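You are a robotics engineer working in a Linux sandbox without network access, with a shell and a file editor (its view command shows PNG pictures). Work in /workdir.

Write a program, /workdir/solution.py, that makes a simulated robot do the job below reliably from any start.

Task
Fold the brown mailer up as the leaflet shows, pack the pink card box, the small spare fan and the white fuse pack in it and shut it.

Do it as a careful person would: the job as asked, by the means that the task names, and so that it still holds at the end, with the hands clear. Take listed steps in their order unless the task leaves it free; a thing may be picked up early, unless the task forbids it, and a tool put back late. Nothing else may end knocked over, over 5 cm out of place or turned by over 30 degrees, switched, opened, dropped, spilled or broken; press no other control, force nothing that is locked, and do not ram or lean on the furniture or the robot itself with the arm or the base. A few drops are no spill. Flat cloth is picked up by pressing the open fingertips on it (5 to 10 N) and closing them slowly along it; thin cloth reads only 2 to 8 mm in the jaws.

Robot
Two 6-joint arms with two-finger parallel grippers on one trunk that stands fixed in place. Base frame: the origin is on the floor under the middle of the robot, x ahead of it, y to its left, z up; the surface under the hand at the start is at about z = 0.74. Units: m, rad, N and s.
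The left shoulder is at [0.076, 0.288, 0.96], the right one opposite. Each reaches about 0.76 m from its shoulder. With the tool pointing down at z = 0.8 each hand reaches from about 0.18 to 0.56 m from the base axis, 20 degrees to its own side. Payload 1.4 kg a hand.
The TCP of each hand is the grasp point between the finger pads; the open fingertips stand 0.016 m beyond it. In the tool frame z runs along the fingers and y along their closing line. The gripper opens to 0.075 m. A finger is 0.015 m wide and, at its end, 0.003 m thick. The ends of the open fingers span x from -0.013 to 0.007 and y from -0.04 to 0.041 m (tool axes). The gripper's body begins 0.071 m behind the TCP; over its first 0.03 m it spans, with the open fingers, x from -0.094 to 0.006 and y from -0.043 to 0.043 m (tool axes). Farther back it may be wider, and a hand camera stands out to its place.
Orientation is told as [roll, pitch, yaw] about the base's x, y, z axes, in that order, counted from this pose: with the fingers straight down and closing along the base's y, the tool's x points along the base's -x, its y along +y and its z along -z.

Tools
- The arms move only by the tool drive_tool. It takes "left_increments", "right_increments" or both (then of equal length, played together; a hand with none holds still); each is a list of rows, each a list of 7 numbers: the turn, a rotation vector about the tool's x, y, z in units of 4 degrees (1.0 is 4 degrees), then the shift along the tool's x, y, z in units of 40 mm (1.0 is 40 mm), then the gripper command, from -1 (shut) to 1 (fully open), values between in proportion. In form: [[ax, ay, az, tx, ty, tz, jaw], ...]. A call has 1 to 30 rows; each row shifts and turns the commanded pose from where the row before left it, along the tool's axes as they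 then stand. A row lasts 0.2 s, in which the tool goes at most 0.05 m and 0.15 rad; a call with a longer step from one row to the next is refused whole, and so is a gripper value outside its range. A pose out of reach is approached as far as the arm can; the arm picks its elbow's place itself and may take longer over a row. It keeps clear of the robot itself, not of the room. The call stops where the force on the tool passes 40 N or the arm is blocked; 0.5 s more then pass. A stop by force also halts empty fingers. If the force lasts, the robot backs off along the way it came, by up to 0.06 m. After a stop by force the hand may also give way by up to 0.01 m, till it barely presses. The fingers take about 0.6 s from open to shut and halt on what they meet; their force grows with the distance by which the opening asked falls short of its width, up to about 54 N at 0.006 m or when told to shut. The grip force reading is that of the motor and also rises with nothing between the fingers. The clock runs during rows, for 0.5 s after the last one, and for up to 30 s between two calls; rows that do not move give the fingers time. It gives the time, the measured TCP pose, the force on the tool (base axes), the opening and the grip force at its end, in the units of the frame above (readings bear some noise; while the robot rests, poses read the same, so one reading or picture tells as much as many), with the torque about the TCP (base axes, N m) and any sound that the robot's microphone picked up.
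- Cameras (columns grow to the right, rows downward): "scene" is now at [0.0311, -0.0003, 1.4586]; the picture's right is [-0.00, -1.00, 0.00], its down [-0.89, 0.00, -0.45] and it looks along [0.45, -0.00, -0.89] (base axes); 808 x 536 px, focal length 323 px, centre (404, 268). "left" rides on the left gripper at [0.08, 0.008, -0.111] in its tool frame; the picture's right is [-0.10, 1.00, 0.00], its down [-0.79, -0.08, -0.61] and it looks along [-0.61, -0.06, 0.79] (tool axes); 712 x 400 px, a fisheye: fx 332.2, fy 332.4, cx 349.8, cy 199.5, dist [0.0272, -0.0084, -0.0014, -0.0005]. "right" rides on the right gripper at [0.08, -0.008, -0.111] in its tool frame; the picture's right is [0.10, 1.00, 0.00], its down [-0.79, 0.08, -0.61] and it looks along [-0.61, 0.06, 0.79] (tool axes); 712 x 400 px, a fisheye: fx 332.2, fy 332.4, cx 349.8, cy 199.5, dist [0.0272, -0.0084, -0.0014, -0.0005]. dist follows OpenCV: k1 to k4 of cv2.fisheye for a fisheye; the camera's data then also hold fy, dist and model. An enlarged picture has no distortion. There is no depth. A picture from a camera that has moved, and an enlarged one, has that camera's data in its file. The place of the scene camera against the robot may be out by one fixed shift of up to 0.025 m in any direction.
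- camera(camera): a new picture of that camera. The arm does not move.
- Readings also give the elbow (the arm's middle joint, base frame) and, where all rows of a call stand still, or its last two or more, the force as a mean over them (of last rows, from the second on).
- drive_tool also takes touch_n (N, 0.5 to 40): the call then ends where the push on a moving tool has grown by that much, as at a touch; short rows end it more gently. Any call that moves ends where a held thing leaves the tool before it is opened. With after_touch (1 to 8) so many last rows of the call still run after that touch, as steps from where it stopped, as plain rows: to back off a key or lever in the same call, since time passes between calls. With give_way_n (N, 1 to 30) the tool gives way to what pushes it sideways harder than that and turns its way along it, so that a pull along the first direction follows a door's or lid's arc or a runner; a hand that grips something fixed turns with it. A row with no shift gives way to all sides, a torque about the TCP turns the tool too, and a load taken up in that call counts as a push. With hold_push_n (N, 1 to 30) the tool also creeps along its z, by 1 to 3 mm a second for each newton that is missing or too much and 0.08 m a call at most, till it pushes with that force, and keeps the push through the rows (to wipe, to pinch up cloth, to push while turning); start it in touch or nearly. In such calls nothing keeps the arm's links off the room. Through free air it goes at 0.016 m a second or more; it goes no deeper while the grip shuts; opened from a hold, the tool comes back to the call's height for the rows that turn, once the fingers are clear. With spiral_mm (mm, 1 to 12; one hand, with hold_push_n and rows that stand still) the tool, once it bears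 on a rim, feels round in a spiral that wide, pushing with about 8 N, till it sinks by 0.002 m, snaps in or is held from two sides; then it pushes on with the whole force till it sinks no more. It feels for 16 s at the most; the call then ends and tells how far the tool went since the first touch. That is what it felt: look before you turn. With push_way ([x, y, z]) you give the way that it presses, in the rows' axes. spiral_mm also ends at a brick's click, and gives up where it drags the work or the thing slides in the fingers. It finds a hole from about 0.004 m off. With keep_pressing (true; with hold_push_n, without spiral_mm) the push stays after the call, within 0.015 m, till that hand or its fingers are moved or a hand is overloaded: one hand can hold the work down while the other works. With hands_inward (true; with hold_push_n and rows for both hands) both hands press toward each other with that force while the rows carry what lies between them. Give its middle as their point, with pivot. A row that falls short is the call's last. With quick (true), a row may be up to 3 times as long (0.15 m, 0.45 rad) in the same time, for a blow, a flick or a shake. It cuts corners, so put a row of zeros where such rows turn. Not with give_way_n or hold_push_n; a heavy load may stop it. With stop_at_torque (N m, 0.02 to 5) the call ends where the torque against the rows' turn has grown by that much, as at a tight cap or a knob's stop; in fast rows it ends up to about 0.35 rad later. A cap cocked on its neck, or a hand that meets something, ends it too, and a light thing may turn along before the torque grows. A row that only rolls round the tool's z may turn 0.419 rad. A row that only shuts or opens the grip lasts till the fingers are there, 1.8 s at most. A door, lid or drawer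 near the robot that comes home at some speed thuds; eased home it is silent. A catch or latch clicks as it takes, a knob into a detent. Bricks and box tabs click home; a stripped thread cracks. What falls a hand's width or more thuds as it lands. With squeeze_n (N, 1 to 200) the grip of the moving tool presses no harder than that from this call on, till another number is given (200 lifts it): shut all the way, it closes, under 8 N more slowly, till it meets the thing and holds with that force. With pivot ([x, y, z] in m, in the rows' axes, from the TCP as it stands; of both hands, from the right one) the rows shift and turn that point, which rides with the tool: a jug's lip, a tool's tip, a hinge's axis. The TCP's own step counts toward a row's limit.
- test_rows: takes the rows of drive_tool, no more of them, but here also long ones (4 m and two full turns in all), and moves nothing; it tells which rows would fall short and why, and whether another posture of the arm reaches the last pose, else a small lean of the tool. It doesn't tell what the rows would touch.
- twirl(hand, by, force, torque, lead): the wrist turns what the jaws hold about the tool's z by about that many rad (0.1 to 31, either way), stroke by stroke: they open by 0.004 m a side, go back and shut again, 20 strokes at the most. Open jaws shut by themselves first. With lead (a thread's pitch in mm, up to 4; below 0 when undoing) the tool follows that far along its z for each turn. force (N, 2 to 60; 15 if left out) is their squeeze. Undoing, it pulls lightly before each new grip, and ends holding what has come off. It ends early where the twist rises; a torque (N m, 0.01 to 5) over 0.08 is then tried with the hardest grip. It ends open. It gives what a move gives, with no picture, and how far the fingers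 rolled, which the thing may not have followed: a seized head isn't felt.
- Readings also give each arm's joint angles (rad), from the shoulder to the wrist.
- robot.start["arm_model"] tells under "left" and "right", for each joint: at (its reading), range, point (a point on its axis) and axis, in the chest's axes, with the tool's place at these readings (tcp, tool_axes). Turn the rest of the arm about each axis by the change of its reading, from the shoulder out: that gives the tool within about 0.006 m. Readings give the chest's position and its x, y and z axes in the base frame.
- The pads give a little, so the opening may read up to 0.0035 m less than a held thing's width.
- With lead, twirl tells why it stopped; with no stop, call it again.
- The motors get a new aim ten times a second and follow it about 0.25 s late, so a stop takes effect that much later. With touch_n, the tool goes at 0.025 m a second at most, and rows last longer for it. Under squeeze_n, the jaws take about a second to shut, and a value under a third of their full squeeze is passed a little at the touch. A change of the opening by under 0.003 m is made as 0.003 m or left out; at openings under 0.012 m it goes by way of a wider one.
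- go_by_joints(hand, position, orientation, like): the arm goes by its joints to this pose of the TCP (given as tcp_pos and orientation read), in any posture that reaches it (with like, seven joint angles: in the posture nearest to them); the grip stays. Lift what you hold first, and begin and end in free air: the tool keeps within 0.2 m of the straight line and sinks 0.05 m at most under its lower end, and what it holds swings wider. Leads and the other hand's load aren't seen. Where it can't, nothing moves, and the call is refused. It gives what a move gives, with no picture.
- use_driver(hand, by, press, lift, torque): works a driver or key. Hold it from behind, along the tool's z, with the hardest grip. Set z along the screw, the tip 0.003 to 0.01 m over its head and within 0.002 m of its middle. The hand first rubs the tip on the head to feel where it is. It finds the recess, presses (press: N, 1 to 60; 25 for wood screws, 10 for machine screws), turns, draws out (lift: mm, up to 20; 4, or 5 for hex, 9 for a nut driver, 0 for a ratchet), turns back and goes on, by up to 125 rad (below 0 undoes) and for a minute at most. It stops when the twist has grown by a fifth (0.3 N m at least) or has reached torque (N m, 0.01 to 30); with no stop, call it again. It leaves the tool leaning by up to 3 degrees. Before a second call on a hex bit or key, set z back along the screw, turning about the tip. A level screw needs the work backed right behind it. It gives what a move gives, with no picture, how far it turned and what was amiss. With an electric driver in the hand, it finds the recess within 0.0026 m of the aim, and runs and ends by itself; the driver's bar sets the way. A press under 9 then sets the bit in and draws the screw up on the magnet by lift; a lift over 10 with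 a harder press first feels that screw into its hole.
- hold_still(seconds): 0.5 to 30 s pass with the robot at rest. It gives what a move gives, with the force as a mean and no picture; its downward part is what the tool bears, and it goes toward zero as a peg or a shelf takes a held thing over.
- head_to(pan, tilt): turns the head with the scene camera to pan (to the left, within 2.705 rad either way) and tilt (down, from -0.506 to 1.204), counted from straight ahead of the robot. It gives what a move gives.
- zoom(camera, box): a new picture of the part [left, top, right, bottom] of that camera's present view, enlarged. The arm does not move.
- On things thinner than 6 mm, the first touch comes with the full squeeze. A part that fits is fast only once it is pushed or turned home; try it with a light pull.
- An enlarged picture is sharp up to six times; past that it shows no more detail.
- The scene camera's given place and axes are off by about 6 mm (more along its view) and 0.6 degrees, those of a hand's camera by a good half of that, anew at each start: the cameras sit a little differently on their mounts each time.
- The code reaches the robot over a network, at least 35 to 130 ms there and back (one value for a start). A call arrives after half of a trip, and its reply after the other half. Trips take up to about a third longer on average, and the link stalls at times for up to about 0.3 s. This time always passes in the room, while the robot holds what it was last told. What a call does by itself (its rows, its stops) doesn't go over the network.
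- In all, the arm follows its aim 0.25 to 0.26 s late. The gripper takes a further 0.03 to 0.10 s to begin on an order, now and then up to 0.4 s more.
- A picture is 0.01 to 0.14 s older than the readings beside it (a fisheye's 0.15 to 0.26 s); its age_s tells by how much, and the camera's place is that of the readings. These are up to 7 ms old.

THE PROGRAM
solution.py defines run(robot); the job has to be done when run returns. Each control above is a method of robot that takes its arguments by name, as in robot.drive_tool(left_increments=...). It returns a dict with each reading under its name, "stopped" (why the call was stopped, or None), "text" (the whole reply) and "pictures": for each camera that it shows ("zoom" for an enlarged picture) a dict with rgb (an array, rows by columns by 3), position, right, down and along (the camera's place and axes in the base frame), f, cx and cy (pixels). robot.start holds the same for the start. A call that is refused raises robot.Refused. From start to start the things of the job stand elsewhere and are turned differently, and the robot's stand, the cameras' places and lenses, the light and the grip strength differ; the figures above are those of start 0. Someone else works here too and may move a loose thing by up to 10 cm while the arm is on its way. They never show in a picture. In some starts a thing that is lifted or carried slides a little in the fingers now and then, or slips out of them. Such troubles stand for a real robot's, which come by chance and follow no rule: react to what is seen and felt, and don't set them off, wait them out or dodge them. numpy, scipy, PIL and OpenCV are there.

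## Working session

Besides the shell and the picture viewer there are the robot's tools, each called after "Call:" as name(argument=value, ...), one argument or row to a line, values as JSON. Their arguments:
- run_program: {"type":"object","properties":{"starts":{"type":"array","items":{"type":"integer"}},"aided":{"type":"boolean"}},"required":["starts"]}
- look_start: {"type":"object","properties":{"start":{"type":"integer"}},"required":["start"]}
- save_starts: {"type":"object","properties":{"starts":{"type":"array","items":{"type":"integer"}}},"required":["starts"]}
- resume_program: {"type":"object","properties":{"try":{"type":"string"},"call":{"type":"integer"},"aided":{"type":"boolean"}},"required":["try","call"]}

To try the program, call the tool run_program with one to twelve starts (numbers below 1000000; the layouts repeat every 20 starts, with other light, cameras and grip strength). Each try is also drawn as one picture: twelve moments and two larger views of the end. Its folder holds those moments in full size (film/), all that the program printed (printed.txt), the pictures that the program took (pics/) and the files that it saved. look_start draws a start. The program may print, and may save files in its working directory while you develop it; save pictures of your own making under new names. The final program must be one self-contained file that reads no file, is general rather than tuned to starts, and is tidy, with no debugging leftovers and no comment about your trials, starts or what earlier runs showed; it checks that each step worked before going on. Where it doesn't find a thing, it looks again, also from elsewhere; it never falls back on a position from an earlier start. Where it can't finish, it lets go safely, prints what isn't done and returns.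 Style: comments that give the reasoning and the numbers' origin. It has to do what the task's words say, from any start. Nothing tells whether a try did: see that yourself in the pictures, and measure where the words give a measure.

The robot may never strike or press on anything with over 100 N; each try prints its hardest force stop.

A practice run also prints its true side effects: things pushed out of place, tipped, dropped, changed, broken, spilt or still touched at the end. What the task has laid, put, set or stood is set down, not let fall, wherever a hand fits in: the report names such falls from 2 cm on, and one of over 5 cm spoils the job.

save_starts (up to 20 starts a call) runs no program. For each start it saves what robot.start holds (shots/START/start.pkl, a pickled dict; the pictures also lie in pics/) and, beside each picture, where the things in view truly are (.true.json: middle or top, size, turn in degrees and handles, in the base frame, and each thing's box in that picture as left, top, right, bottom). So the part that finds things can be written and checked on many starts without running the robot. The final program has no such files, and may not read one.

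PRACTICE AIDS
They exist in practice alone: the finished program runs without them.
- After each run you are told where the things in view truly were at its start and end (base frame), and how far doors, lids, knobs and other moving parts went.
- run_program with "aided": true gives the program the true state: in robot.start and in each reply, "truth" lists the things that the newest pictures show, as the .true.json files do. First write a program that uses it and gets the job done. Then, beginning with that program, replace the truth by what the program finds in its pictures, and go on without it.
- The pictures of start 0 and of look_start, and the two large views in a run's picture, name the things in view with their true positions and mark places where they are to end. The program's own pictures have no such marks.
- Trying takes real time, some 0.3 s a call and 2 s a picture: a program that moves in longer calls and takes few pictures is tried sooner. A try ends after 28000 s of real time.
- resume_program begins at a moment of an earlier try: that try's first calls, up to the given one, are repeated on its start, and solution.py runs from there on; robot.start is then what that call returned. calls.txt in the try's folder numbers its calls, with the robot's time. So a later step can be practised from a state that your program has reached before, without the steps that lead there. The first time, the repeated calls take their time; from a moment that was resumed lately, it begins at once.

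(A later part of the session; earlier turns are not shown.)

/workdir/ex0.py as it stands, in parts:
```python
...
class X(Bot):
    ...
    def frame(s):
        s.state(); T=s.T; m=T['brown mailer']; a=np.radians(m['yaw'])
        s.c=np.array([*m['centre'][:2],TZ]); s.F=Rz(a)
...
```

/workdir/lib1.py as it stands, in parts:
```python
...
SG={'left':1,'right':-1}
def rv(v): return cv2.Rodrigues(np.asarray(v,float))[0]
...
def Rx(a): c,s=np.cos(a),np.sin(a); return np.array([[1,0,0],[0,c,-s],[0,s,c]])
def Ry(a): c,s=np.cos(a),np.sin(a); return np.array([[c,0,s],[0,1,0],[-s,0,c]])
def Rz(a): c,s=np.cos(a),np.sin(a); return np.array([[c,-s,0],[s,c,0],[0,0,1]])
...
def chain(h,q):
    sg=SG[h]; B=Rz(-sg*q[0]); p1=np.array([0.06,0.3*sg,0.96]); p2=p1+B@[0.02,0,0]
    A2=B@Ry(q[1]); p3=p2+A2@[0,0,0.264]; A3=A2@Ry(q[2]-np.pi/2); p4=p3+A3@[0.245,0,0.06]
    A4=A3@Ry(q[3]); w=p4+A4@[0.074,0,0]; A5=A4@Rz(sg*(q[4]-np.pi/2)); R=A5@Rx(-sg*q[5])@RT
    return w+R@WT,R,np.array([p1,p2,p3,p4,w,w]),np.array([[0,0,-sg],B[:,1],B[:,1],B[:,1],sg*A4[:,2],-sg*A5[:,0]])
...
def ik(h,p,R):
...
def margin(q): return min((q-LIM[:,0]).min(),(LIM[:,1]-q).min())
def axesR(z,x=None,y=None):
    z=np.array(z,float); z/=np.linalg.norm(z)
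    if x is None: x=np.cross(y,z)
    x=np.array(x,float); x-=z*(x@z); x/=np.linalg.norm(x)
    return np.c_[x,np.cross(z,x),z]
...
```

```bash
cd /workdir && cat vis0.py calfix.py ex0.py mk.sh last.sh
```

```text
from scipy.ndimage import map_coordinates
def project(pic, P):
    d=np.asarray(P)-pic['position']; x=d@pic['right']; y=d@pic['down']; z=d@pic['along']
    if 'dist' in pic:
        r=np.hypot(x,y)+1e-12; t=np.arctan2(r,z); k=pic['dist']; t2=t*t
        s=t*(1+t2*(k[0]+t2*(k[1]+t2*(k[2]+t2*k[3]))))/r
        return np.stack([pic['cx']+pic['f']*x*s, pic['cy']+pic['fy']*y*s],-1)
    z=np.maximum(z,1e-3)
    return np.stack([pic['cx']+pic['f']*x/z, pic['cy']+pic['f']*y/z],-1)
def half_outline():
    a=np.radians(np.linspace(90,0,6)); notch=np.c_[11*np.cos(a),-115+11*np.sin(a)]
    b=np.radians(np.linspace(0,90,6)); corner=np.c_[53+20*np.cos(b),250.5+20*np.sin(b)]
    return np.vstack([notch,[[86,-115],[86,-113],[109.5,-111.3],[133.2,-97],[133.2,-59],[129.7,-55.2],[110,-54.8],[110,-53.3],[152.6,-53.3],[152.6,-49],[220.3,-46.3],[220.3,46.3],[152.6,49],[152.6,53.3],[110,53.3],[110,54.8],[129.7,55.2],[133.2,59],[133.2,97],[109.5,111.3],[86,113],[86,115],[78,115],[78,117.5],[89,119.3],[99.5,124],[116,139],[131.7,160.5],[131.7,190],[78,208],[78,215.3],[73,215.3]],corner,[[0,270.5]]])/1000
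def outline():
    h=half_outline(); return np.vstack([h,(h*[-1,1])[::-1][1:-1]])
def outline_samples(ds=0.004):
    o=outline(); P=[];T=[]
    for a,b in zip(o,np.roll(o,-1,0)):
        L=np.linalg.norm(b-a)
        if L<0.0033: continue
        n=max(1,int((L-0.003)/ds))
        for k in range(n):
            p=a+(b-a)*(k+0.5)/n
            if abs(abs(p[1])-0.054)<0.002 and abs(p[0])<0.136: continue
            if abs(p[0])>0.22 and abs(p[1])<0.013: continue
            P.append(p); T.append((b-a)/L)
    return np.array(P),np.array(T)
def brown(rgb):
    f=cv2.GaussianBlur(rgb.astype('f4'),(0,0),0.8); return f[...,0]-f[...,2]*0.8
def moved(pic,x):
    R=rv(x[3:]); q=dict(pic); q['position']=pic['position']+x[:3]
    for k in ('right','down','along'): q[k]=R@pic[k]
    return q
def edge_search(img,uv,nrm,rng):
    s=np.arange(-rng,rng+0.01,0.5); G=uv[:,None]+nrm[:,None]*s[None,:,None]
    v=map_coordinates(img,[G[...,1],G[...,0]],order=1,mode='nearest')
    g=v[:,:-4]-v[:,4:]; k=np.clip(g.argmax(1),1,g.shape[1]-2); i=np.arange(len(k))
    a,b,c=g[i,k-1],g[i,k],g[i,k+1]; off=np.clip(0.5*(a-c)/np.minimum(a-2*b+c,-1e-6),-1,1)
    return s[k+2]+0.5*off,b
def fit_camera(pic,P,T,ranges=(25,15,8,4,3,3),x=None,off=0.0):
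    img=brown(pic['rgb']); x=np.zeros(6) if x is None else x.copy(); H,W=img.shape
    for rng in ranges:
        c=moved(pic,x); uv=project(c,P); t=project(c,P+T*1e-3)-uv; t/=np.linalg.norm(t,axis=1)[:,None]; n=np.c_[-t[:,1],t[:,0]]
        ok=(uv[:,0]>4)&(uv[:,0]<W-4)&(uv[:,1]>4)&(uv[:,1]<H-4)
        d,g=edge_search(img,uv,n,rng); ok&=g>0.35*np.percentile(g[ok],80)
        J=np.stack([((project(moved(pic,x+1e-5*e),P)-uv)*n).sum(1)/1e-5 for e in np.eye(6)],1)
        dx=np.zeros(6)
        for it in range(8):
            r=d-J@dx; w=ok/(1+(r/(rng/(3+it)))**2)**2
            pr=np.diag([1/0.01**2]*3+[1/0.05**2]*3)*(rng/4)**2
            dx=np.linalg.solve(J.T@(J*w[:,None])+pr,J.T@(w*d)-pr@x)
        x+=dx
    inl=ok&(np.abs(r)<1)
    return x,inl.sum(),np.sqrt(np.mean(r[inl]**2))
def draw(pic,polys,col=(255,0,0),im=None):
    im=pic['rgb'].copy() if im is None else im
    for P in polys:
        Q=np.vstack([np.linspace(a,b,6) for a,b in zip(P,np.roll(P,-1,0))])
        cv2.polylines(im,[np.round(project(pic,Q)*16).astype('i4')],True,col,1,cv2.LINE_AA,4)
    return im
def place(o,c,yaw,z):
    R=np.array([[np.cos(yaw),-np.sin(yaw)],[np.sin(yaw),np.cos(yaw)]]); return np.c_[o@R.T+c,np.full(len(o),z)]
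CAL={(0, 'left'): [-0.0159, 0.0305, -0.0231, 0.0392, 0.0149, 0.0199, 0.002, -0.0002, -0.0019, 0.002, -0.0089, -0.0004, 0.0, -0.0057, 0.0039, 0.0147, -0.0047, -0.0043], (0, 'right'): [0.0013, -0.0486, 0.0361, -0.0502, -0.0191, 0.0235, 0.0057, -0.0011, -0.003, -0.001, 0.0018, 0.0008, 0.0, 0.0134, 0.007, 0.0094, 0.0126, -0.0005], (7, 'left'): [-0.0088, 0.0205, -0.0264, 0.0299, 0.01, 0.0248, 0.0007, -0.0024, -0.0028, -0.0063, -0.0002, 0.0002, -0.0, -0.0017, 0.0052, 0.015, -0.002, 0.0002], (7, 'right'): [-0.0079, -0.0208, 0.0133, -0.0206, -0.0213, -0.0009, -0.0041, 0.0048, -0.0042, 0.0056, 0.0014, -0.0015, -0.0, 0.0062, 0.007, 0.0062, 0.0027, 0.0003]}
def grav(h,q):
    p,R,P,A=chain(h,q)
    pts=[((P[1]+P[2])/2,1.4,1),((P[2]+P[3])/2,1.0,2),((P[3]+P[4])/2,0.45,3),(P[4]+R@[0,0,0.01],0.4,4),(P[4]+R@[0.008,0,0.085],0.75,5)]
    return np.array([sum(np.cross(c-P[j],[0,0,-9.81*m])@A[j] for c,m,k in pts if k>=j) for j in range(6)])

def qerr(h,q): x=np.array(CAL[START,h]); return x[:6]+x[12:18]*grav(h,q)/np.array([1,6,5,1.5,0.5,0.1])
def true2read(h,p,R): q=ik(h,np.array(p,float),R); return fk(h,q-qerr(h,q))
def read2true(h,p,R): q=ik(h,p,R); return fk(h,q+qerr(h,q))
TZ=0.74
LAG=np.array([5,15,10,10,9,8])*1e-3
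KJ=np.array([80,80,80,10,10,10.])
class X(Bot):
    """true-frame moves with friction feed-forward"""
    def __init__(s,robot):
        super().__init__(robot); s.des={h:read2true(h,*s.pose(h)) for h in SG}; s.lag={h:ik(h,*s.cmd[h])-s.q(h) for h in SG}
        s.F_={h:np.zeros(3) for h in SG}; s.off={h:np.array([0,0,0.016]) for h in SG}; s.qp={h:ik(h,*s.des[h]) for h in SG}
    def true(s,h): return read2true(h,*s.pose(h))
    def conv(s,h,L):
        out=[]; qp=s.qp[h]
        for p,R,j,F in L:
            q=ik(h,p,R); _,_,P,A=chain(h,q); dq=np.cross(A,p+R@s.off[h]-P)@F/KJ
            s.lag[h]=np.clip(s.lag[h]+2.0*(q+dq-qp),-LAG,LAG); qp=q+dq
            a=fk(h,q-qerr(h,q)+s.lag[h]+dq); out.append((a[0],a[1],j))
        s.F_[h]=L[-1][3]; s.qp[h]=qp
        s.des[h]=L[-1][:2]; return out
    def path(s,h,W,step=0.02,turn=0.09):
        """W: list of dict(p=tip place,R,jaw,F,n)"""
        L=[]; p0,Ra=s.des[h]; j=s.jaw[h]; F0=s.F_[h]; off=s.off[h]; p0=p0+Ra@off
        for w in W:
            j=w.get('jaw',j); p=w.get('p',p0); R=w.get('R',Ra); F=np.array(w.get('F',F0),float); a=logR(Ra.T@R)
            n=w.get('n') or int(max(1,np.ceil(np.linalg.norm(p-p0)/w.get('step',step)),np.ceil(np.linalg.norm(a)/turn),np.ceil(np.linalg.norm(F-F0)/2.5)))
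            for k in range(1,n+1):
                Rk=Ra@rv(a*k/n); L.append((p0+(p-p0)*k/n-Rk@off,Rk,j,F0+(F-F0)*k/n))
            p0,Ra,F0=p,R,F
        return L
    def tipuv(s,h):
        p,R=s.true(h); return np.round((p+R@s.off[h]-s.c)@s.F*1000,1)
    def mv(s,step=0.02,hold=0,kw={},**P):
        Ls={h:(lambda L:L+[L[-1]]*hold)(s.path(h,W,step)) for h,W in P.items()}; s.check(Ls)
        return s.run({h:s.conv(h,L) for h,L in Ls.items()},**kw)
    def check(s,Ls):
        n=max(map(len,Ls.values())); g=[]
        for k in sorted(set(list(range(0,n,2))+[n-1])):
            S={}
            for h in SG:
                p,R,j=Ls[h][min(k,len(Ls[h])-1)][:3] if h in Ls else (*s.des[h],s.jaw[h])
                S[h]=hand_spheres(h,ik(h,p,R),(j+1)*0.0375)
            g.append((gap(S['left'],S['right']),min(stand_gap(a) for a in S.values()),min((a[a[:,3]>0.003,2]-a[a[:,3]>0.003,3]).min() for a in S.values())-TZ))
        g=np.min(g,0)
        if g.min()<0.008: say('   TIGHT hands,stand,table',np.round(g*1000))
    def jmv(s,h,p,R,jaw=None):
        q0=ik(h,*s.des[h]); q1=ik(h,np.array(p,float),R); j=s.jaw[h] if jaw is None else jaw
        for n in range(1,200):
            L=[fk(h,q0+(q1-q0)*k/n) for k in range(n+1)]
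            if all(np.linalg.norm(a[0]-b[0])<0.03 and np.linalg.norm(logR(a[1].T@b[1]))<0.1 for a,b in zip(L,L[1:])): break
        s.run({h:s.conv(h,[(a,b,j,np.zeros(3)) for a,b in L[1:]])})
    def state(s,r=None):
        r=r or s.last; T={t['name'].replace('brown mailer ',''):t for t in r.get('truth',[])}
        s.T=getattr(s,'T',{}); s.T.update(T)
        m=T.get('brown mailer')
        o=(f"M{m['centre']},{m['yaw']},{m['tilt']} " if m else ''); o,s.mo=('' if o==getattr(s,'mo','') else o),o
        return o+' '.join(''.join(w[0] for w in n.split())+('r' if n=='lid' else '')+'='+str(round(t['now'])) for n,t in sorted(T.items()) if 'now' in t and abs(t['now'])>0.5)
    def rep(s,tag,*hs):
        o=tag+' '
        for h in hs:
            o+=f"{h[0]}{s.tipuv(h).tolist()} F{np.round(-np.array(s.last[h+'_force'])@s.F).astype(int).tolist()} "
        snd=[l for l in s.last['text'].split('\n') if 'sound' in l or 'click' in l or 'thud' in l]
        say(o+s.state(),*snd)
    def frame(s):
        s.state(); T=s.T; m=T['brown mailer']; a=np.radians(m['yaw'])
        s.c=np.array([*m['centre'][:2],TZ]); s.F=Rz(a)
    def P(s,u,v,z): return s.c+s.F@np.array([u,v,z])/1000
    def D(s,u,v,z): return s.F@np.array([u,v,z],float)
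    def look(s,half=0.26):
        pic=s.robot.start['pictures']['scene'] if 'scene' in s.robot.start['pictures'] else s.robot.camera(camera='scene')['pictures']['scene']
        d=s.c+[0.03,0,0.04]-pic['position']; z=d@pic['along']
        u=pic['cx']+pic['f']*(d@pic['right'])/z; v=pic['cy']+pic['f']*(d@pic['down'])/z
        w=pic['f']*half/z; hh=w*536/808
        r=s.robot.zoom(camera='scene',box=[int(u-w),int(v-hh),int(u+w),int(v+hh)]); say('   look',s.state(r)); return r
def tip(p,R,off=(0,0,0.016)): return np.array(p)-R@np.array(off)
def tipzoom(b,h,half=55):
    c=b.robot.start['pictures'][h]; p0,R0_=np.array(b.robot.start[h+'_tcp_pos']),rpyR(b.robot.start[h+'_orientation'])
    uv=project(c,p0+R0_@b.off[h]); return b.robot.zoom(camera=h,box=[int(uv[0]-half*1.5),int(uv[1]-half),int(uv[0]+half*1.5),int(uv[1]+half)])
cat lib1.py geo.py vis0.py calfix.py ex0.py exp.py > solution.py
# usage: sh last.sh [ncols] [scale]  -> prints log of newest run, montage of its pics in pics/a.png
d=$(ls -dt runs/*/ | head -1); echo $d; cat $d/log.txt
python3 - "$d" ${1:-3} ${2:-0.6} ${3:-16} <<'P'
import sys,glob,cv2,numpy as np
f=[x for x in sorted(glob.glob(sys.argv[1]+'pics/*.png')) if '/000_' not in x][-int(sys.argv[4]):]
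n=int(sys.argv[2]); s=float(sys.argv[3]); W,H=int(808*s),int(536*s); ims=[]
for x in f:
    a=cv2.imread(x); k=W/a.shape[1]; a=cv2.resize(a,None,fx=k,fy=k,interpolation=cv2.INTER_AREA); o=np.zeros((H,W,3),'u1'); o[:min(H,a.shape[0]),:min(W,a.shape[1])]=a[:H,:W]
    cv2.putText(o,x.split('/')[-1][:-4],(3,14),0,0.5,(0,255,255)); ims.append(o)
if ims:
    while len(ims)%n: ims.append(ims[0]*0)
    cv2.imwrite('pics/a.png',np.vstack([np.hstack(ims[i:i+n]) for i in range(0,len(ims),n)]))
P
```

View /workdir/start0/pics/000_scene.png

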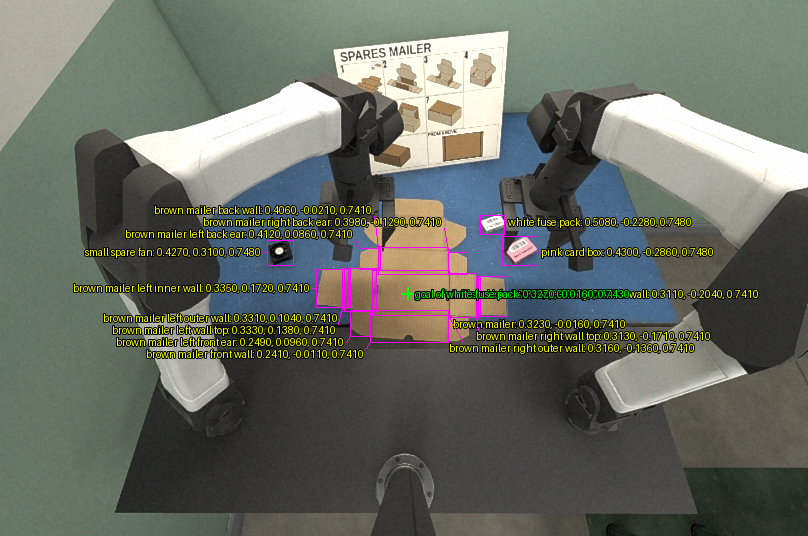

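```bash
cd /workdir && ls runs pics && ls runs/021_start7 && cat exp.py && (ls runs/021_start7/*.py; tail -60 runs/021_start7/solution.py 2>/dev/null); cat runs/021_start7/log.txt
```

```text
pics:
a.png
all.png
rect.png

runs:
002_start16
003_start16
004_start0
005_start0
006_start0
006_start7
007_start0
008_start0
009_start7
010_start7
011_start7
012_start7
013_start0
014_start7
015_start7
016_start7
017_start7
018_start7
019_start7
020_start7
021_start7
022_start7
023_start7
024_start7
calls.txt
film
film.png
log.txt
pics
printed.txt
solution.py
START=7
def run(robot):
    b=X(robot); rng=np.random.default_rng(1); out=[]
    b.jmv('left',[0.25,0.48,0.98],deg(0,0,0)); b.jmv('right',[0.33,-0.2,0.9],deg(0,0,0))
    h='right'
    while len(out)<60:
        R=deg(rng.uniform(-10,65),rng.uniform(-35,10),0); R=R@Rz(rng.uniform(-1.8,1.8)); y=rng.uniform(-0.25,0.05); z=rng.uniform(0.74,0.80)
        if margin(ik(h,np.array([0.34,y,z]),R))<0.05 or margin(ik(h,np.array([0.2,y,z]),R))<0.05: continue
        L=b.line(h,[0.36,y,z],R,n=8); L+=b.line(h,[0.14,y,z],R,frm=L[-1][:2],n=22)
        r=robot.test_rows(right_increments=b.rows(h,L)); out.append((L,r['text']))
    pickle.dump(out,open('log.pkl','wb'))
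    for L,t in out[:3]: say(t)
runs/021_start7/solution.py
    def jmv(s,h,p,R,jaw=None):
        q0=ik(h,*s.des[h]); q1=ik(h,np.array(p,float),R); j=s.jaw[h] if jaw is None else jaw
        for n in range(1,200):
            L=[fk(h,q0+(q1-q0)*k/n) for k in range(n+1)]
            if all(np.linalg.norm(a[0]-b[0])<0.03 and np.linalg.norm(logR(a[1].T@b[1]))<0.1 for a,b in zip(L,L[1:])): break
        s.run({h:s.conv(h,[(a,b,j,np.zeros(3)) for a,b in L[1:]])})
    def state(s,r=None):
        r=r or s.last; T={t['name'].replace('brown mailer ',''):t for t in r.get('truth',[])}
        s.T=getattr(s,'T',{}); s.T.update(T)
        m=T.get('brown mailer')
        o=(f"M{m['centre']},{m['yaw']},{m['tilt']} " if m else ''); o,s.mo=('' if o==getattr(s,'mo','') else o),o
        return o+' '.join(''.join(w[0] for w in n.split())+('r' if n=='lid' else '')+'='+str(round(t['now'])) for n,t in sorted(T.items()) if 'now' in t and abs(t['now'])>0.5)
    def rep(s,tag,*hs):
        o=tag+' '
        for h in hs:
            o+=f"{h[0]}{s.tipuv(h).tolist()} F{np.round(-np.array(s.last[h+'_force'])@s.F).astype(int).tolist()} "
        snd=[l for l in s.last['text'].split('\n') if 'sound' in l or 'click' in l or 'thud' in l]
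        say(o+s.state(),*snd)
    def frame(s):
        s.state(); T=s.T; m=T['brown mailer']; a=np.radians(m['yaw'])
        s.c=np.array([*m['centre'][:2],TZ]); s.F=Rz(a)
    def P(s,u,v,z): return s.c+s.F@np.array([u,v,z])/1000
    def D(s,u,v,z): return s.F@np.array([u,v,z],float)
    def look(s,half=0.26):
        pic=s.robot.start['pictures']['scene'] if 'scene' in s.robot.start['pictures'] else s.robot.camera(camera='scene')['pictures']['scene']
        d=s.c+[0.03,0,0.04]-pic['position']; z=d@pic['along']
        u=pic['cx']+pic['f']*(d@pic['right'])/z; v=pic['cy']+pic['f']*(d@pic['down'])/z
        w=pic['f']*half/z; hh=w*536/808
        r=s.robot.zoom(camera='scene',box=[int(u-w),int(v-hh),int(u+w),int(v+hh)]); say('   look',s.state(r)); return r
def tip(p,R,off=(0,0,0.016)): return np.array(p)-R@np.array(off)
START=7
def run(robot):
    b=X(robot); b.frame(); P,D=b.P,b.D
    for h,sg in SG.items(): b.jmv(h,[0.25,sg*0.42,0.95],deg(0,0,0))
    b.look(); b.frame()
    RL=axesR(D(0,0.35,-1),y=D(-1,0,0))
    b.mv(**{h:[dict(p=P(-sg*170,62,60),R=RL,jaw=-1),dict(p=P(-sg*170,62,10)),dict(p=P(-sg*170,62,0),step=0.003)] for h,sg in SG.items()}); b.rep('down','left','right')
    for k in range(1,6):
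        b.mv(**{h:[dict(p=P(-sg*170,62-24*k,0),step=0.006)] for h,sg in SG.items()}); b.rep('push','left','right')
    b.mv(**{h:[dict(p=P(-sg*170,-50,60))] for h,sg in SG.items()}); b.rep('up','left','right')
    b.look(); b.frame()
    RL=axesR(D(0.95,0,-1),y=D(0,1,0))
    b.mv(left=[dict(p=P(-55,55,60),R=RL,jaw=1),dict(p=P(-55,55,10)),dict(p=P(-55,55,2),step=0.003),dict(F=D(0,0,-20))]); b.rep('hold','left')
    a=np.radians(17); RR=axesR(D(-0.45,np.sin(a),-np.cos(a)),x=D(1,0,0)); b.off['right']=np.array([0,0.039*np.sign(RR[:,1]@D(0,-1,0)),0.016])
    def to(v,z,F=(0,0,0),step=0.005,u=50): b.mv(right=[dict(p=P(u,v,z),R=RR,jaw=1,F=D(*F))],step=step); b.rep(f'{v},{z},{F}','right')
    to(-125,50,step=0.03); to(-125,-14); to(-110,-14,(0,4,0),step=0.002)
    def at(a,f=1):
        t=np.radians(a)
        if a<73: v,z=-46-62.5*np.cos(t),-16+62.5*np.sin(t)
        else: v,z=-51.5-46*np.cos(t),46*np.sin(t)
        return dict(p=P(50,v,z),F=f*D(0,3*max(np.sin(t),a<90),3*np.cos(t)),step=0.003)
    cur=0
    for a,w in ((105,0),(105,0),(105,0),(105,10),(105,30),(105,120),(130,0),(130,60)):
        b.mv(right=[at(x) for x in range(cur+5,a+1,5)]); b.rep(f'to {a}','right')
        while w>0: b.last=robot.hold_still(seconds=min(w,30)); w-=30; b.rep(' held','right')
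        cur=30
        b.mv(right=[at(x,0) for x in range(a-5,cur-1,-5)]); b.rep(f'  back','right')
    for i in range(3):
        b.last=robot.hold_still(seconds=30); b.rep('wait')
    b.look()
   look 
down l[-169.6, 60.0, -0.1] F[1, -1, -1] r[170.4, 61.2, 0.5] F[-1, -1, -3] 
push l[-169.2, 43.8, 2.9] F[-1, -4, 2] r[170.1, 47.9, 2.6] F[-1, -1, 0] M[0.463, -0.018, 0.742],-83.0,0 
push l[-168.5, 19.8, 2.8] F[-2, -6, 1] r[169.8, 24.2, 3.3] F[1, -4, 0] M[0.439, -0.021, 0.742],-83.0,0 
push l[-168.1, -3.4, 3.0] F[-1, -4, 1] r[170.4, 0.3, 3.2] F[0, -4, 1] M[0.416, -0.024, 0.742],-83.0,0 
push l[-168.6, -26.9, 3.3] F[-2, -4, 2] r[169.7, -24.2, 3.3] F[-1, -3, 0] M[0.392, -0.026, 0.742],-84.0,0 
push l[-168.4, -49.8, 3.2] F[-1, -3, 1] r[169.8, -48.3, 3.6] F[0, -5, 1] M[0.369, -0.028, 0.742],-84.0,0 
up l[-172.0, -50.3, 59.8] F[1, 2, 1] r[172.3, -49.1, 58.8] F[1, -1, 2] M[0.367, -0.028, 0.742],-84.0,0 
   look 
hold l[-60.2, 48.0, -0.9] F[0, 2, -24] M[0.367, -0.028, 0.741],-84.0,0 
-125,50,(0, 0, 0) r[50.0, -125.6, 49.8] F[2, -5, 1] 
-125,-14,(0, 0, 0) r[51.3, -127.6, -15.3] F[0, 0, -4] 
-110,-14,(0, 4, 0) r[48.5, -108.0, -13.6] F[0, 8, -1] 
to 105 r[49.3, -48.0, 44.3] F[-1, 6, -3] M[0.368, -0.029, 0.741],-84.0,0 fw=96
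  back r[53.0, -101.6, 14.5] F[-1, -2, -2] fw=47
to 105 r[47.3, -41.1, 46.4] F[1, 7, -2] fw=105
  back r[52.8, -101.4, 15.1] F[-1, -1, -2] fw=53
to 105 r[46.6, -38.8, 47.2] F[0, 5, -1] fw=107
  back r[52.3, -101.1, 14.7] F[-1, 0, -2] fw=57
to 105 r[47.2, -37.3, 47.9] F[0, 5, -1] fw=109
 held r[47.2, -36.9, 47.8] F[1, 6, 0] fw=109
  back r[53.5, -102.4, 15.3] F[-2, 0, -1] fw=64
to 105 r[46.4, -35.4, 48.9] F[0, 6, 0] fw=111
 held r[46.5, -34.4, 48.8] F[0, 4, -1] fw=112
  back r[53.6, -102.0, 16.5] F[0, -1, 0] fw=65
to 105 r[46.7, -33.9, 49.7] F[0, 5, -2] fw=112
 held r[46.8, -33.0, 49.5] F[0, 4, -1] M[0.369, -0.029, 0.741],-84.0,0 fw=113
 held r[47.0, -32.4, 49.6] F[0, 2, -1] fw=113
 held r[47.0, -31.9, 49.5] F[1, 3, -1] fw=113
 held r[47.0, -31.6, 49.3] F[0, 3, -2] fw=114
  back r[54.4, -101.4, 18.9] F[-2, -1, -2] fw=67
to 130 r[46.5, -17.4, 41.1] F[1, 5, -2] fw=133
  back r[54.0, -102.2, 17.4] F[0, 1, -2] fw=72
to 130 r[47.8, -17.1, 42.5] F[-1, 4, -3] fw=132
 held r[48.1, -16.5, 42.0] F[0, 3, -2] fw=132
 held r[48.1, -16.1, 41.9] F[1, 2, -2] M[0.37, -0.029, 0.741],-84.0,0 fw=133
  back r[54.6, -102.1, 18.0] F[-1, -1, -2] fw=79
wait fw=79
wait fw=79
wait fw=79
   look fw=79
```

```bash
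cd /workdir && ls runs/002_start16/pics runs/003_start16/pics runs/004_start0/pics; cat shots/7/pics/000_scene.true.json | head -c 3500
```

```text
runs/002_start16/pics:
000_left.json
000_left.png
000_right.json
000_right.png
000_scene.json
000_scene.png
002_scene.json
002_scene.png

runs/003_start16/pics:
000_left.json
000_left.png
000_right.json
000_right.png
000_scene.json
000_scene.png
001_zoom.json
001_zoom.png
002_zoom.json
002_zoom.png
003_zoom.json
003_zoom.png
004_zoom.json
004_zoom.png
005_zoom.json
005_zoom.png

runs/004_start0/pics:
000_left.json
000_left.png
000_right.json
000_right.png
000_scene.json
000_scene.png
022_scene.json
022_scene.png
023_zoom.json
023_zoom.png
024_zoom.json
024_zoom.png
{"time_s": 0.0, "things": [{"name": "brown mailer", "centre": [0.471, -0.017, 0.741], "size": [0.176, 0.103, 0.003], "yaw": -84.0, "tilt": 0, "foot_top_z": [0.74, 0.743], "box": [319, 200, 405, 258]}, {"name": "pink card box", "centre": [0.396, -0.326, 0.748], "size": [0.07, 0.045, 0.016], "yaw": 34.0, "tilt": 0, "foot_top_z": [0.74, 0.756], "box": [481, 210, 518, 243]}, {"name": "brown mailer inside", "top": [0.475, -0.017, 0.743], "size": [0.132, 0.076], "yaw": -84.0}, {"name": "small spare fan", "centre": [0.555, 0.193, 0.748], "size": [0.05, 0.05, 0.016], "yaw": 56.0, "tilt": 0, "foot_top_z": [0.74, 0.756], "box": [251, 201, 282, 227]}, {"name": "white fuse pack", "centre": [0.508, -0.331, 0.748], "size": [0.055, 0.032, 0.016], "yaw": 91.0, "tilt": 0, "foot_top_z": [0.74, 0.756], "box": [472, 183, 499, 197]}, {"name": "brown mailer right front ear", "centre": [0.401, -0.132, 0.741], "handles": [[0.406, -0.149, 0.741]], "moves": "turns", "axis": [-0.99, -0.1, 0.0], "pivot": [0.396, -0.11, 0.741], "now": -0.0, "shut_open": [90.0, 0.0], "box": [404, 231, 430, 258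]}, {"name": "brown mailer right inner wall", "centre": [0.49, -0.205, 0.741], "handles": [[0.493, -0.228, 0.741]], "moves": "turns", "axis": [-0.99, -0.1, 0.0], "pivot": [0.487, -0.174, 0.741], "now": -0.0, "shut_open": [90.0, 0.0], "box": [419, 187, 456, 225]}, {"name": "brown mailer right wall top", "centre": [0.487, -0.171, 0.741], "moves": "turns", "axis": [-0.99, -0.1, 0.0], "pivot": [0.487, -0.168, 0.741], "now": -0.0, "shut_open": [90.0, 0.0], "box": [416, 193, 433, 226]}, {"name": "brown mailer right outer wall", "centre": [0.483, -0.136, 0.741], "moves": "turns", "axis": [-0.99, -0.1, 0.0], "pivot": [0.48, -0.105, 0.741], "now": -0.0, "shut_open": [90.0, 0.0], "box": [391, 192, 431, 235]}, {"name": "brown mailer front wall", "centre": [0.389, -0.026, 0.741], "moves": "turns", "axis": [-0.1, 0.99, 0.0], "pivot": [0.42, -0.022, 0.741], "now": 0.0, "shut_open": [90.0, 0.0], "box": [331, 235, 413, 282]}, {"name": "brown mailer right back ear", "centre": [0.563, -0.116, 0.741], "handles": [[0.561, -0.133, 0.741]], "moves": "turns", "axis": [-0.99, -0.1, 0.0], "pivot": [0.563, -0.093, 0.741], "now": 0.0, "shut_open": [90.0, 0.0], "box": [382, 179, 407, 199]}, {"name": "brown mailer left inner wall", "centre": [0.451, 0.171, 0.741], "handles": [[0.449, 0.194, 0.741]], "moves": "turns", "axis": [0.99, 0.1, 0.0], "pivot": [0.455, 0.14, 0.741], "now": -0.0, "shut_open": [90.0, 0.0], "box": [264, 230, 299, 273]}, {"name": "brown mailer left front ear", "centre": [0.379, 0.082, 0.741], "handles": [[0.381, 0.099, 0.741]], "moves": "turns", "axis": [0.99, 0.1, 0.0], "pivot": [0.379, 0.059, 0.741], "now": -0.0, "shut_open": [90.0, 0.0], "box": [311, 258, 338, 283]}, {"name": "brown mailer back wall", "centre": [0.554, -0.008, 0.741], "moves": "turns", "axis": [0.1, -0.99, 0.0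], "pivot": [0.522, -0.012, 0.741], "now": -0.0, "shut_open": [90.0, 0.0], "box": [314, 180, 389, 220]}, {"name": "brown mailer left wall top", "centre": [0.455, 0.137, 0.741], "moves": "turns", "axis": [0.99, 0.1, 0.0], "pivot": [0.455, 0.133, 0.741], "now": -0.0, "shut_open": [90.0, 0.0], "box": [290, 229, 301, 266]}, {"name": "brown mailer right lid wing", "centre": [0.645, -0.1, 0.741], "handles": [[0.657, -0.121, 0.741]], "moves": "turns", "axis": [-0.99, -0.1, 0.0], "pivot": [0.641, -0.077, 0.741], "now": 0.0, "shut_open": [90.0, 0.0], "box": [368, 154, 393, 180]}]}
```

View /workdir/runs/003_start16/pics/001_zoom.png

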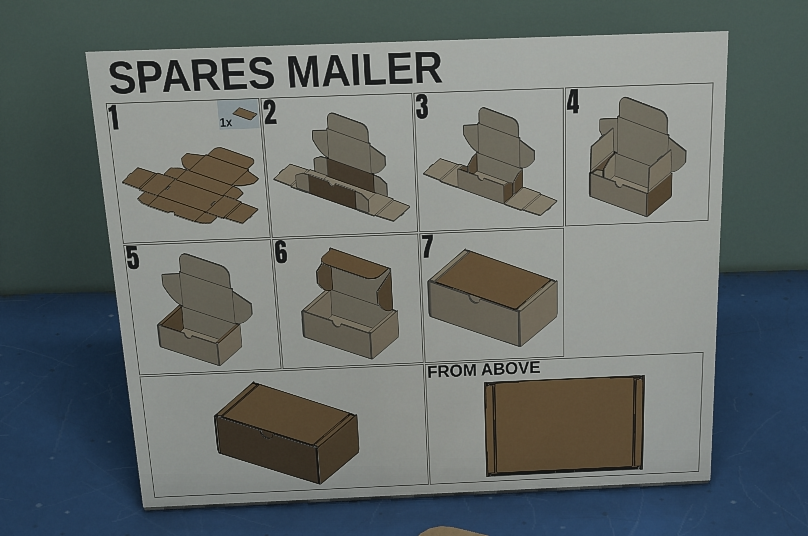

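View /workdir/pics/all.png

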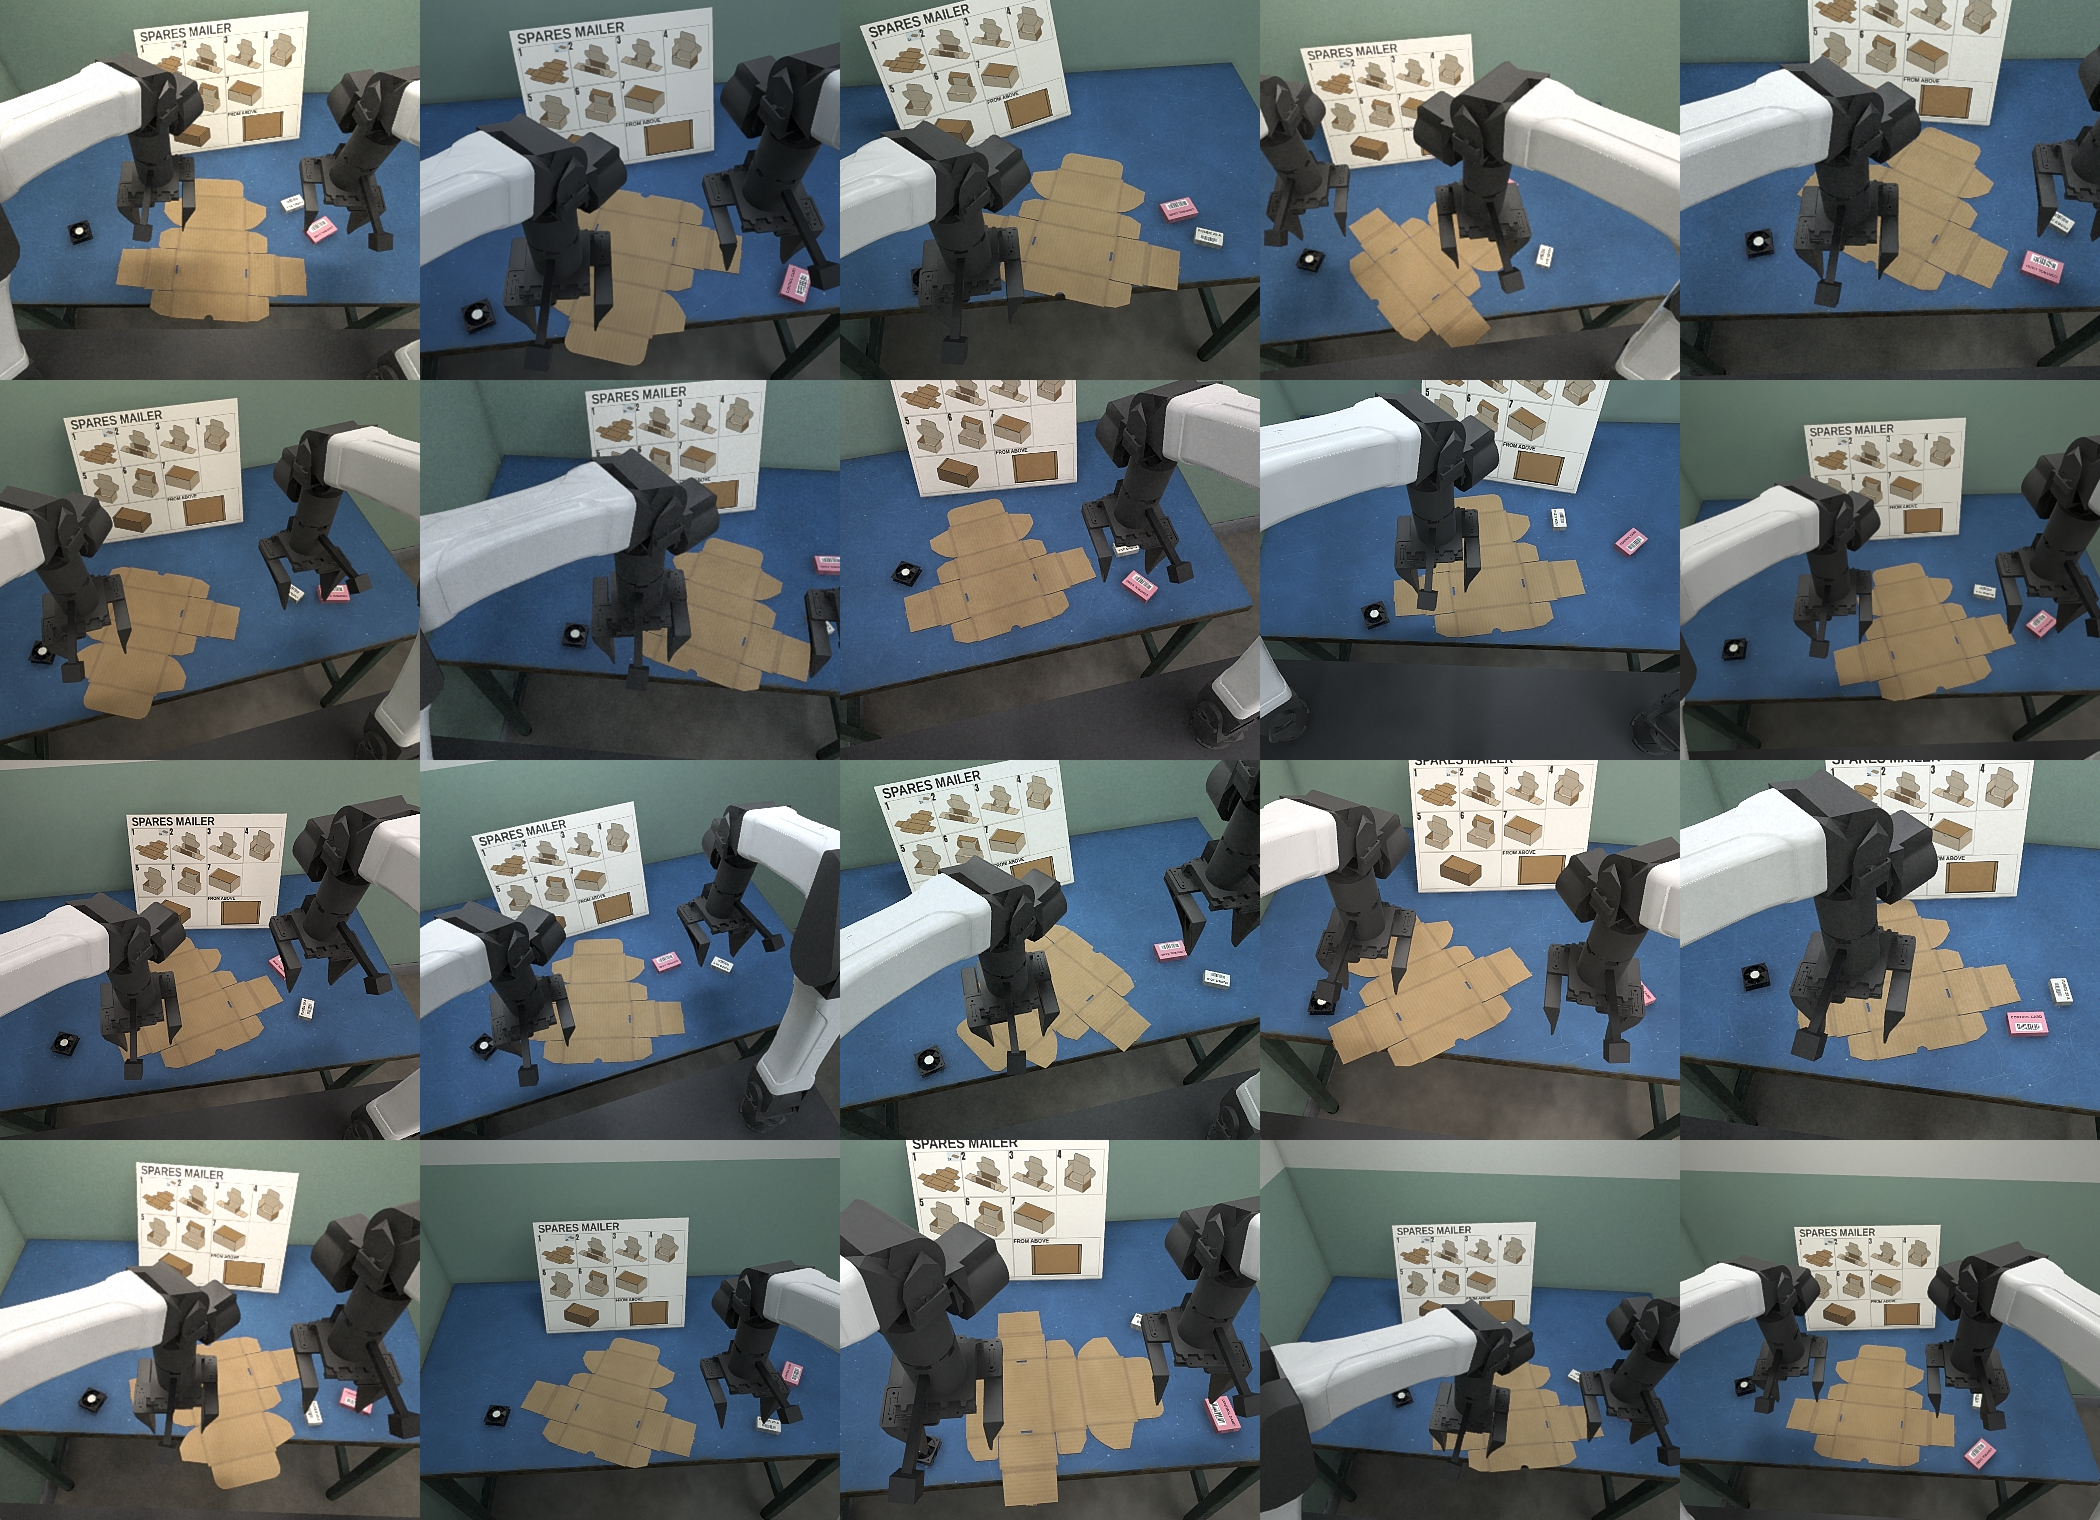

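```bash
cd /workdir && mkdir -p old && mv t?.py t1?.py lib0.py grip.py rect.py old/ 2>/dev/null
cat > model.py <<'E'
# mailer model, mm, origin on the table under the middle of the base
CARD = 2.8
def _panels():
    a = np.radians(np.linspace(0, 90, 5))
    notch = [(11*np.cos(t), -115+11*np.sin(t)) for t in a]
    corner = [(53+20*np.cos(t), 250.5+20*np.sin(t)) for t in a]
    def both(half): return half+[(-u, v) for u, v in half[::-1] if abs(u) > 1e-6]
    ear = [(85, 54.8), (129.7, 55.2), (133.2, 59), (133.2, 97), (109.5, 111.3), (85, 113)]
    P = {'base': (None, 0, (0, 0), both([(88.2, -51.5), (88.2, 51.5)])),
         'front': ('base', 51.5, (0, -1), both([(86, -51.5), (86, -115)]+notch)),
         'back': ('base', 51.5, (0, 1), both([(86, 51.5), (86, 114.4)])),
         'lid': ('back', 114.4, (0, 1), both([(78, 114.4), (78, 214.1)])),
         'tuck': ('lid', 214.1, (0, 1), both([(73, 214.1)]+corner))}
    for n, s in (('R', 1), ('L', -1)):
        side = {'fear': ('front', 85, [(u, -v) for u, v in ear]), 'bear': ('back', 85, ear),
                'outer': ('base', 88.2, [(88.2, -53.3), (151.3, -53.3), (151.3, 53.3), (88.2, 53.3)]),
                'top': ('outer'+n, 151.3, [(151.3, -51), (158.1, -51), (158.1, 51), (151.3, 51)]),
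                'inner': ('top'+n, 158.1, [(158.1, -49), (220.3, -46.3), (220.3, 46.3), (158.1, 49)]),
                'wing': ('lid', 77, [(77, 117.5), (89, 119.3), (99.5, 124), (116, 139), (131.7, 160.5), (131.7, 190), (77, 208)])}
        for k, (parent, d, poly) in side.items():
            P[k+n] = (parent, d, (s, 0), [(s*u, v) for u, v in poly])
    out = {}
    for k, (parent, d, o, poly) in P.items():
        poly = np.array(poly, float)
        if np.sum(poly[:, 0]*np.roll(poly[:, 1], -1)-poly[:, 1]*np.roll(poly[:, 0], -1)) < 0: poly = poly[::-1]
        out[k] = (parent, np.array([d*o[0], d*o[1], 0.]), np.array([o[1], -o[0], 0.]), poly)
    return out
PANELS = _panels()
def frames(ang):
    """per panel (R, t): flat (u, v, w off the mid-plane) -> box frame"""
    F = {}
    for k, (parent, p, axis, _) in PANELS.items():
        if parent is None: F[k] = (np.eye(3), np.array([0, 0, CARD/2])); continue
        R, t = F[parent]; Q = rv(axis*np.radians(ang.get(k, 0)))
        F[k] = (R@Q, t+R@(p-Q@p))
    return F
def on(ang, k, u, v, w=0.):
    R, t = frames(ang)[k]; return R@np.array([u, v, w], float)+t
E
cat > chk.py <<'E'
# offline clearance checks (dev only)
exec(open('/workdir/lib1.py').read()); exec(open('/workdir/model.py').read())
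def _finger():
    Z=[16,3,-11,-30,-48,-58,-64]; XL=[-6,-19,-34,-54,-73,-94,-94]; TH=[3,5.5,8,14,20,20,20]; P=[]
    for z in [16,12,8,4,-1,-6,-12,-18,-25,-32,-40,-48,-56,-64]:
        xl=np.interp(-z,-np.array(Z),XL); t=np.interp(-z,-np.array(Z),TH)
        for x in np.linspace(xl,6.5,max(3,int((6.5-xl)/9)+1)): P+=[(x,0,z),(x,t,z)]
        if t>7: P+=[(xl,t/2,z),(6.5,t/2,z)]
    return np.array(P)
FING=_finger(); NF=len(FING)
def spheres(h,q,gap):
    """mm, world; returns (n,4). first NF: finger +y, next NF: finger -y"""
    p,R,P,A=chain(h,q); p=p*1000; P=P*1000
    L=[np.c_[(FING+[0,gap/2,0])*[1,s,1],np.zeros(NF)] for s in (1,-1)]
    L.append([(x,y,-76,14) for x in (-80,-62,-44,-26,-8) for y in (-30,-10,10,30)])
    L.append([(-44,0,z,31) for z in (-105,-130,-155)])
    L.append([(x,SG[h]*8*(x+20)/104,-118,r) for x,r in ((5,8),(20,8),(35,8),(50,8),(62,8),(84,20))])
    S=np.vstack(L).astype(float); S[:,:3]=S[:,:3]@R.T+p
    up=SG[h]*A[4]; ax=(P[4]-P[3])/74; fa=Rz(-SG[h]*q[0])@Ry(q[1]+q[2]-np.pi/2)[:,0]
    W=[(*(P[4]+55*up),42),(*P[4],36),(*(P[3]+40*up+30*ax),36),(*P[3],45)]+[(*(P[3]-fa*t),42) for t in np.linspace(30,240,7)]
    return np.vstack([S,W])
def sgap(A,B):
    a=np.r_[A[:2*NF:3],A[2*NF:]]; b=np.r_[B[:2*NF:3],B[2*NF:]]
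    return (np.linalg.norm(a[:,None,:3]-b[None,:,:3],axis=2)-a[:,None,3]-b[None,:,3]).min()
def stand(S):
    return min((np.hypot(np.maximum(S[:,0]-162,0),np.maximum(S[:,2]-890,0))-S[:,3]).min(),(np.hypot(S[:,0],S[:,1])-S[:,3]-60).min())
def poly_d(poly,xy):
    a=poly; e=np.roll(poly,-1,0)-a; d=xy[:,None]-a; t=np.clip((d*e).sum(2)/(e*e).sum(1),0,1)
    dist=np.linalg.norm(d-t[...,None]*e,axis=2).min(1)
    cr=((a[:,1]>xy[:,None,1])!=(a[:,1]+e[:,1]>xy[:,None,1]))&(d[...,0]<e[:,0]*d[...,1]/np.where(abs(e[:,1])<1e-9,1e-9,e[:,1]))
    return np.where(cr.sum(1)%2==1,0,dist)
def panel_d(F,S):
    """S in box frame -> {panel: distances}"""
    out={}
    for k,(R,t) in F.items():
        l=(S[:,:3]-t)@R; poly=PANELS[k][3]; lo,hi=poly.min(0),poly.max(0)
        d=np.linalg.norm(np.c_[np.maximum(np.maximum(lo-l[:,:2],l[:,:2]-hi),0),l[:,2]],axis=1)-S[:,3]; near=d<25
        if near.any(): d[near]=np.hypot(poly_d(poly,l[near,:2]),l[near,2])-S[near,3]
        out[k]=d-CARD/2
    return out
class Place:
    def __init__(s,x,y,yaw,R=None,z=0): s.c=np.array([x,y,740.+z]); s.R=Rz(np.radians(yaw))@(np.eye(3) if R is None else R)
    def q(s,h,p,R,gap=0,f=0):
        Rw=s.R@R; return ik(h,(s.c+s.R@np.array(p,float)-Rw@[0,f*(gap/2+1.5),16])/1000,Rw)
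    def box(s,S): return np.c_[(S[:,:3]-s.c)@s.R,S[:,3]]
def check(pl,h,p,R,gap=0,f=0,ang=None,other=None,skip=(),tipskip=(),F=None,near=14):
    q=pl.q(h,p,R,gap,f); m=margin(q); o={'joint':np.degrees(m)}
    if m<-0.3: return o,None
    S=spheres(h,q,gap); o['stand']=stand(S); big=np.r_[np.tile(FING[:,2]<0,2),np.ones(len(S)-2*NF,bool)]
    o['table']=(S[big,2]-S[big,3]).min()-740
    if other is not None: o['hands']=sgap(S,other)
    if ang is not None or F is not None:
        B=pl.box(S); far=np.r_[np.tile(FING[:,2]<16-near,2),np.ones(len(S)-2*NF,bool)]
        for k,d in panel_d(F or frames(ang),B).items():
            if k in skip: o[k]=d[2*NF:].min()
            elif k in tipskip: o[k]=d[far].min()
            else: o[k]=d.min()
    return o,S
def brief(o,n=4): return ' '.join(f'{k}:{v:.0f}' for k,v in sorted(o.items(),key=lambda e:e[1])[:n])
def tool(az,tilt,roll):
    """box frame. az: where the hand stands seen from the tip (0=+u, -90=front); tilt from vertical; roll 0: camera on the hand's low side"""
    return Rz(np.radians(az))@Ry(np.radians(tilt))@np.diag([1.,-1,-1])@Rz(np.radians(roll))
E
cat > d1.py <<'E'
from chk import *
import itertools
# back wall, plan A: R pinches wing+lid.  blank tilted by beta about the front hinge
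def lidpose(back,lid,gam,flip,u=60,v=185):
    R,t=frames(dict(back=back,lid=lid))['lid']; g=np.radians(gam)
    z=np.array([-np.cos(g),-np.sin(g),0]); x=flip*np.array([np.sin(g),-np.cos(g),0])
    return R@[u,v,0]+t, R@axesR(z,x=x)
for xc,yaw,gam,flip in itertools.product((400,450),(-90,-105,-120,-135),(-20,0,20),(1,-1)):
    res=[]
    for beta,back,lid in ((20,-6,-3),(0,45,0),(0,90,0),(0,140,-50)):
        Rt=Rx(np.radians(beta)); pl=Place(xc,30,yaw,Rt); pl.c+=Rz(np.radians(yaw))@(np.array([0,-51.5,0])-Rt@[0,-51.5,0])
        p,R=lidpose(back,lid,gam,flip)
        o,S=check(pl,'right',p,R,30 if beta else 3,0,dict(front=88,back=back,lid=lid),skip=('lid','wingR'))
        res.append(o)
    if min(min(o.values()) for o in res)>-5: print(xc,yaw,gam,flip,' | '.join(brief(o,2) for o in res))
E
python3 d1.py
```

```text
400 -90 0 1 joint:7 wingR:7 | tuck:6 wingR:7 | tuck:6 wingR:7 | joint:-0 innerR:6
400 -120 20 1 joint:9 tuck:14 | tuck:0 wingR:22 | tuck:0 wingR:22 | tuck:0 wingR:22
400 -135 20 1 joint:7 tuck:14 | tuck:0 wingR:22 | tuck:0 wingR:22 | tuck:0 joint:19
450 -105 0 1 wingR:7 tuck:15 | tuck:6 wingR:7 | tuck:6 wingR:7 | joint:-2 innerR:6
450 -120 20 1 joint:9 tuck:14 | tuck:0 joint:22 | tuck:0 wingR:22 | tuck:0 wingR:22
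450 -135 20 1 tuck:14 joint:17 | tuck:0 wingR:22 | tuck:0 wingR:22 | tuck:0 wingR:22
```

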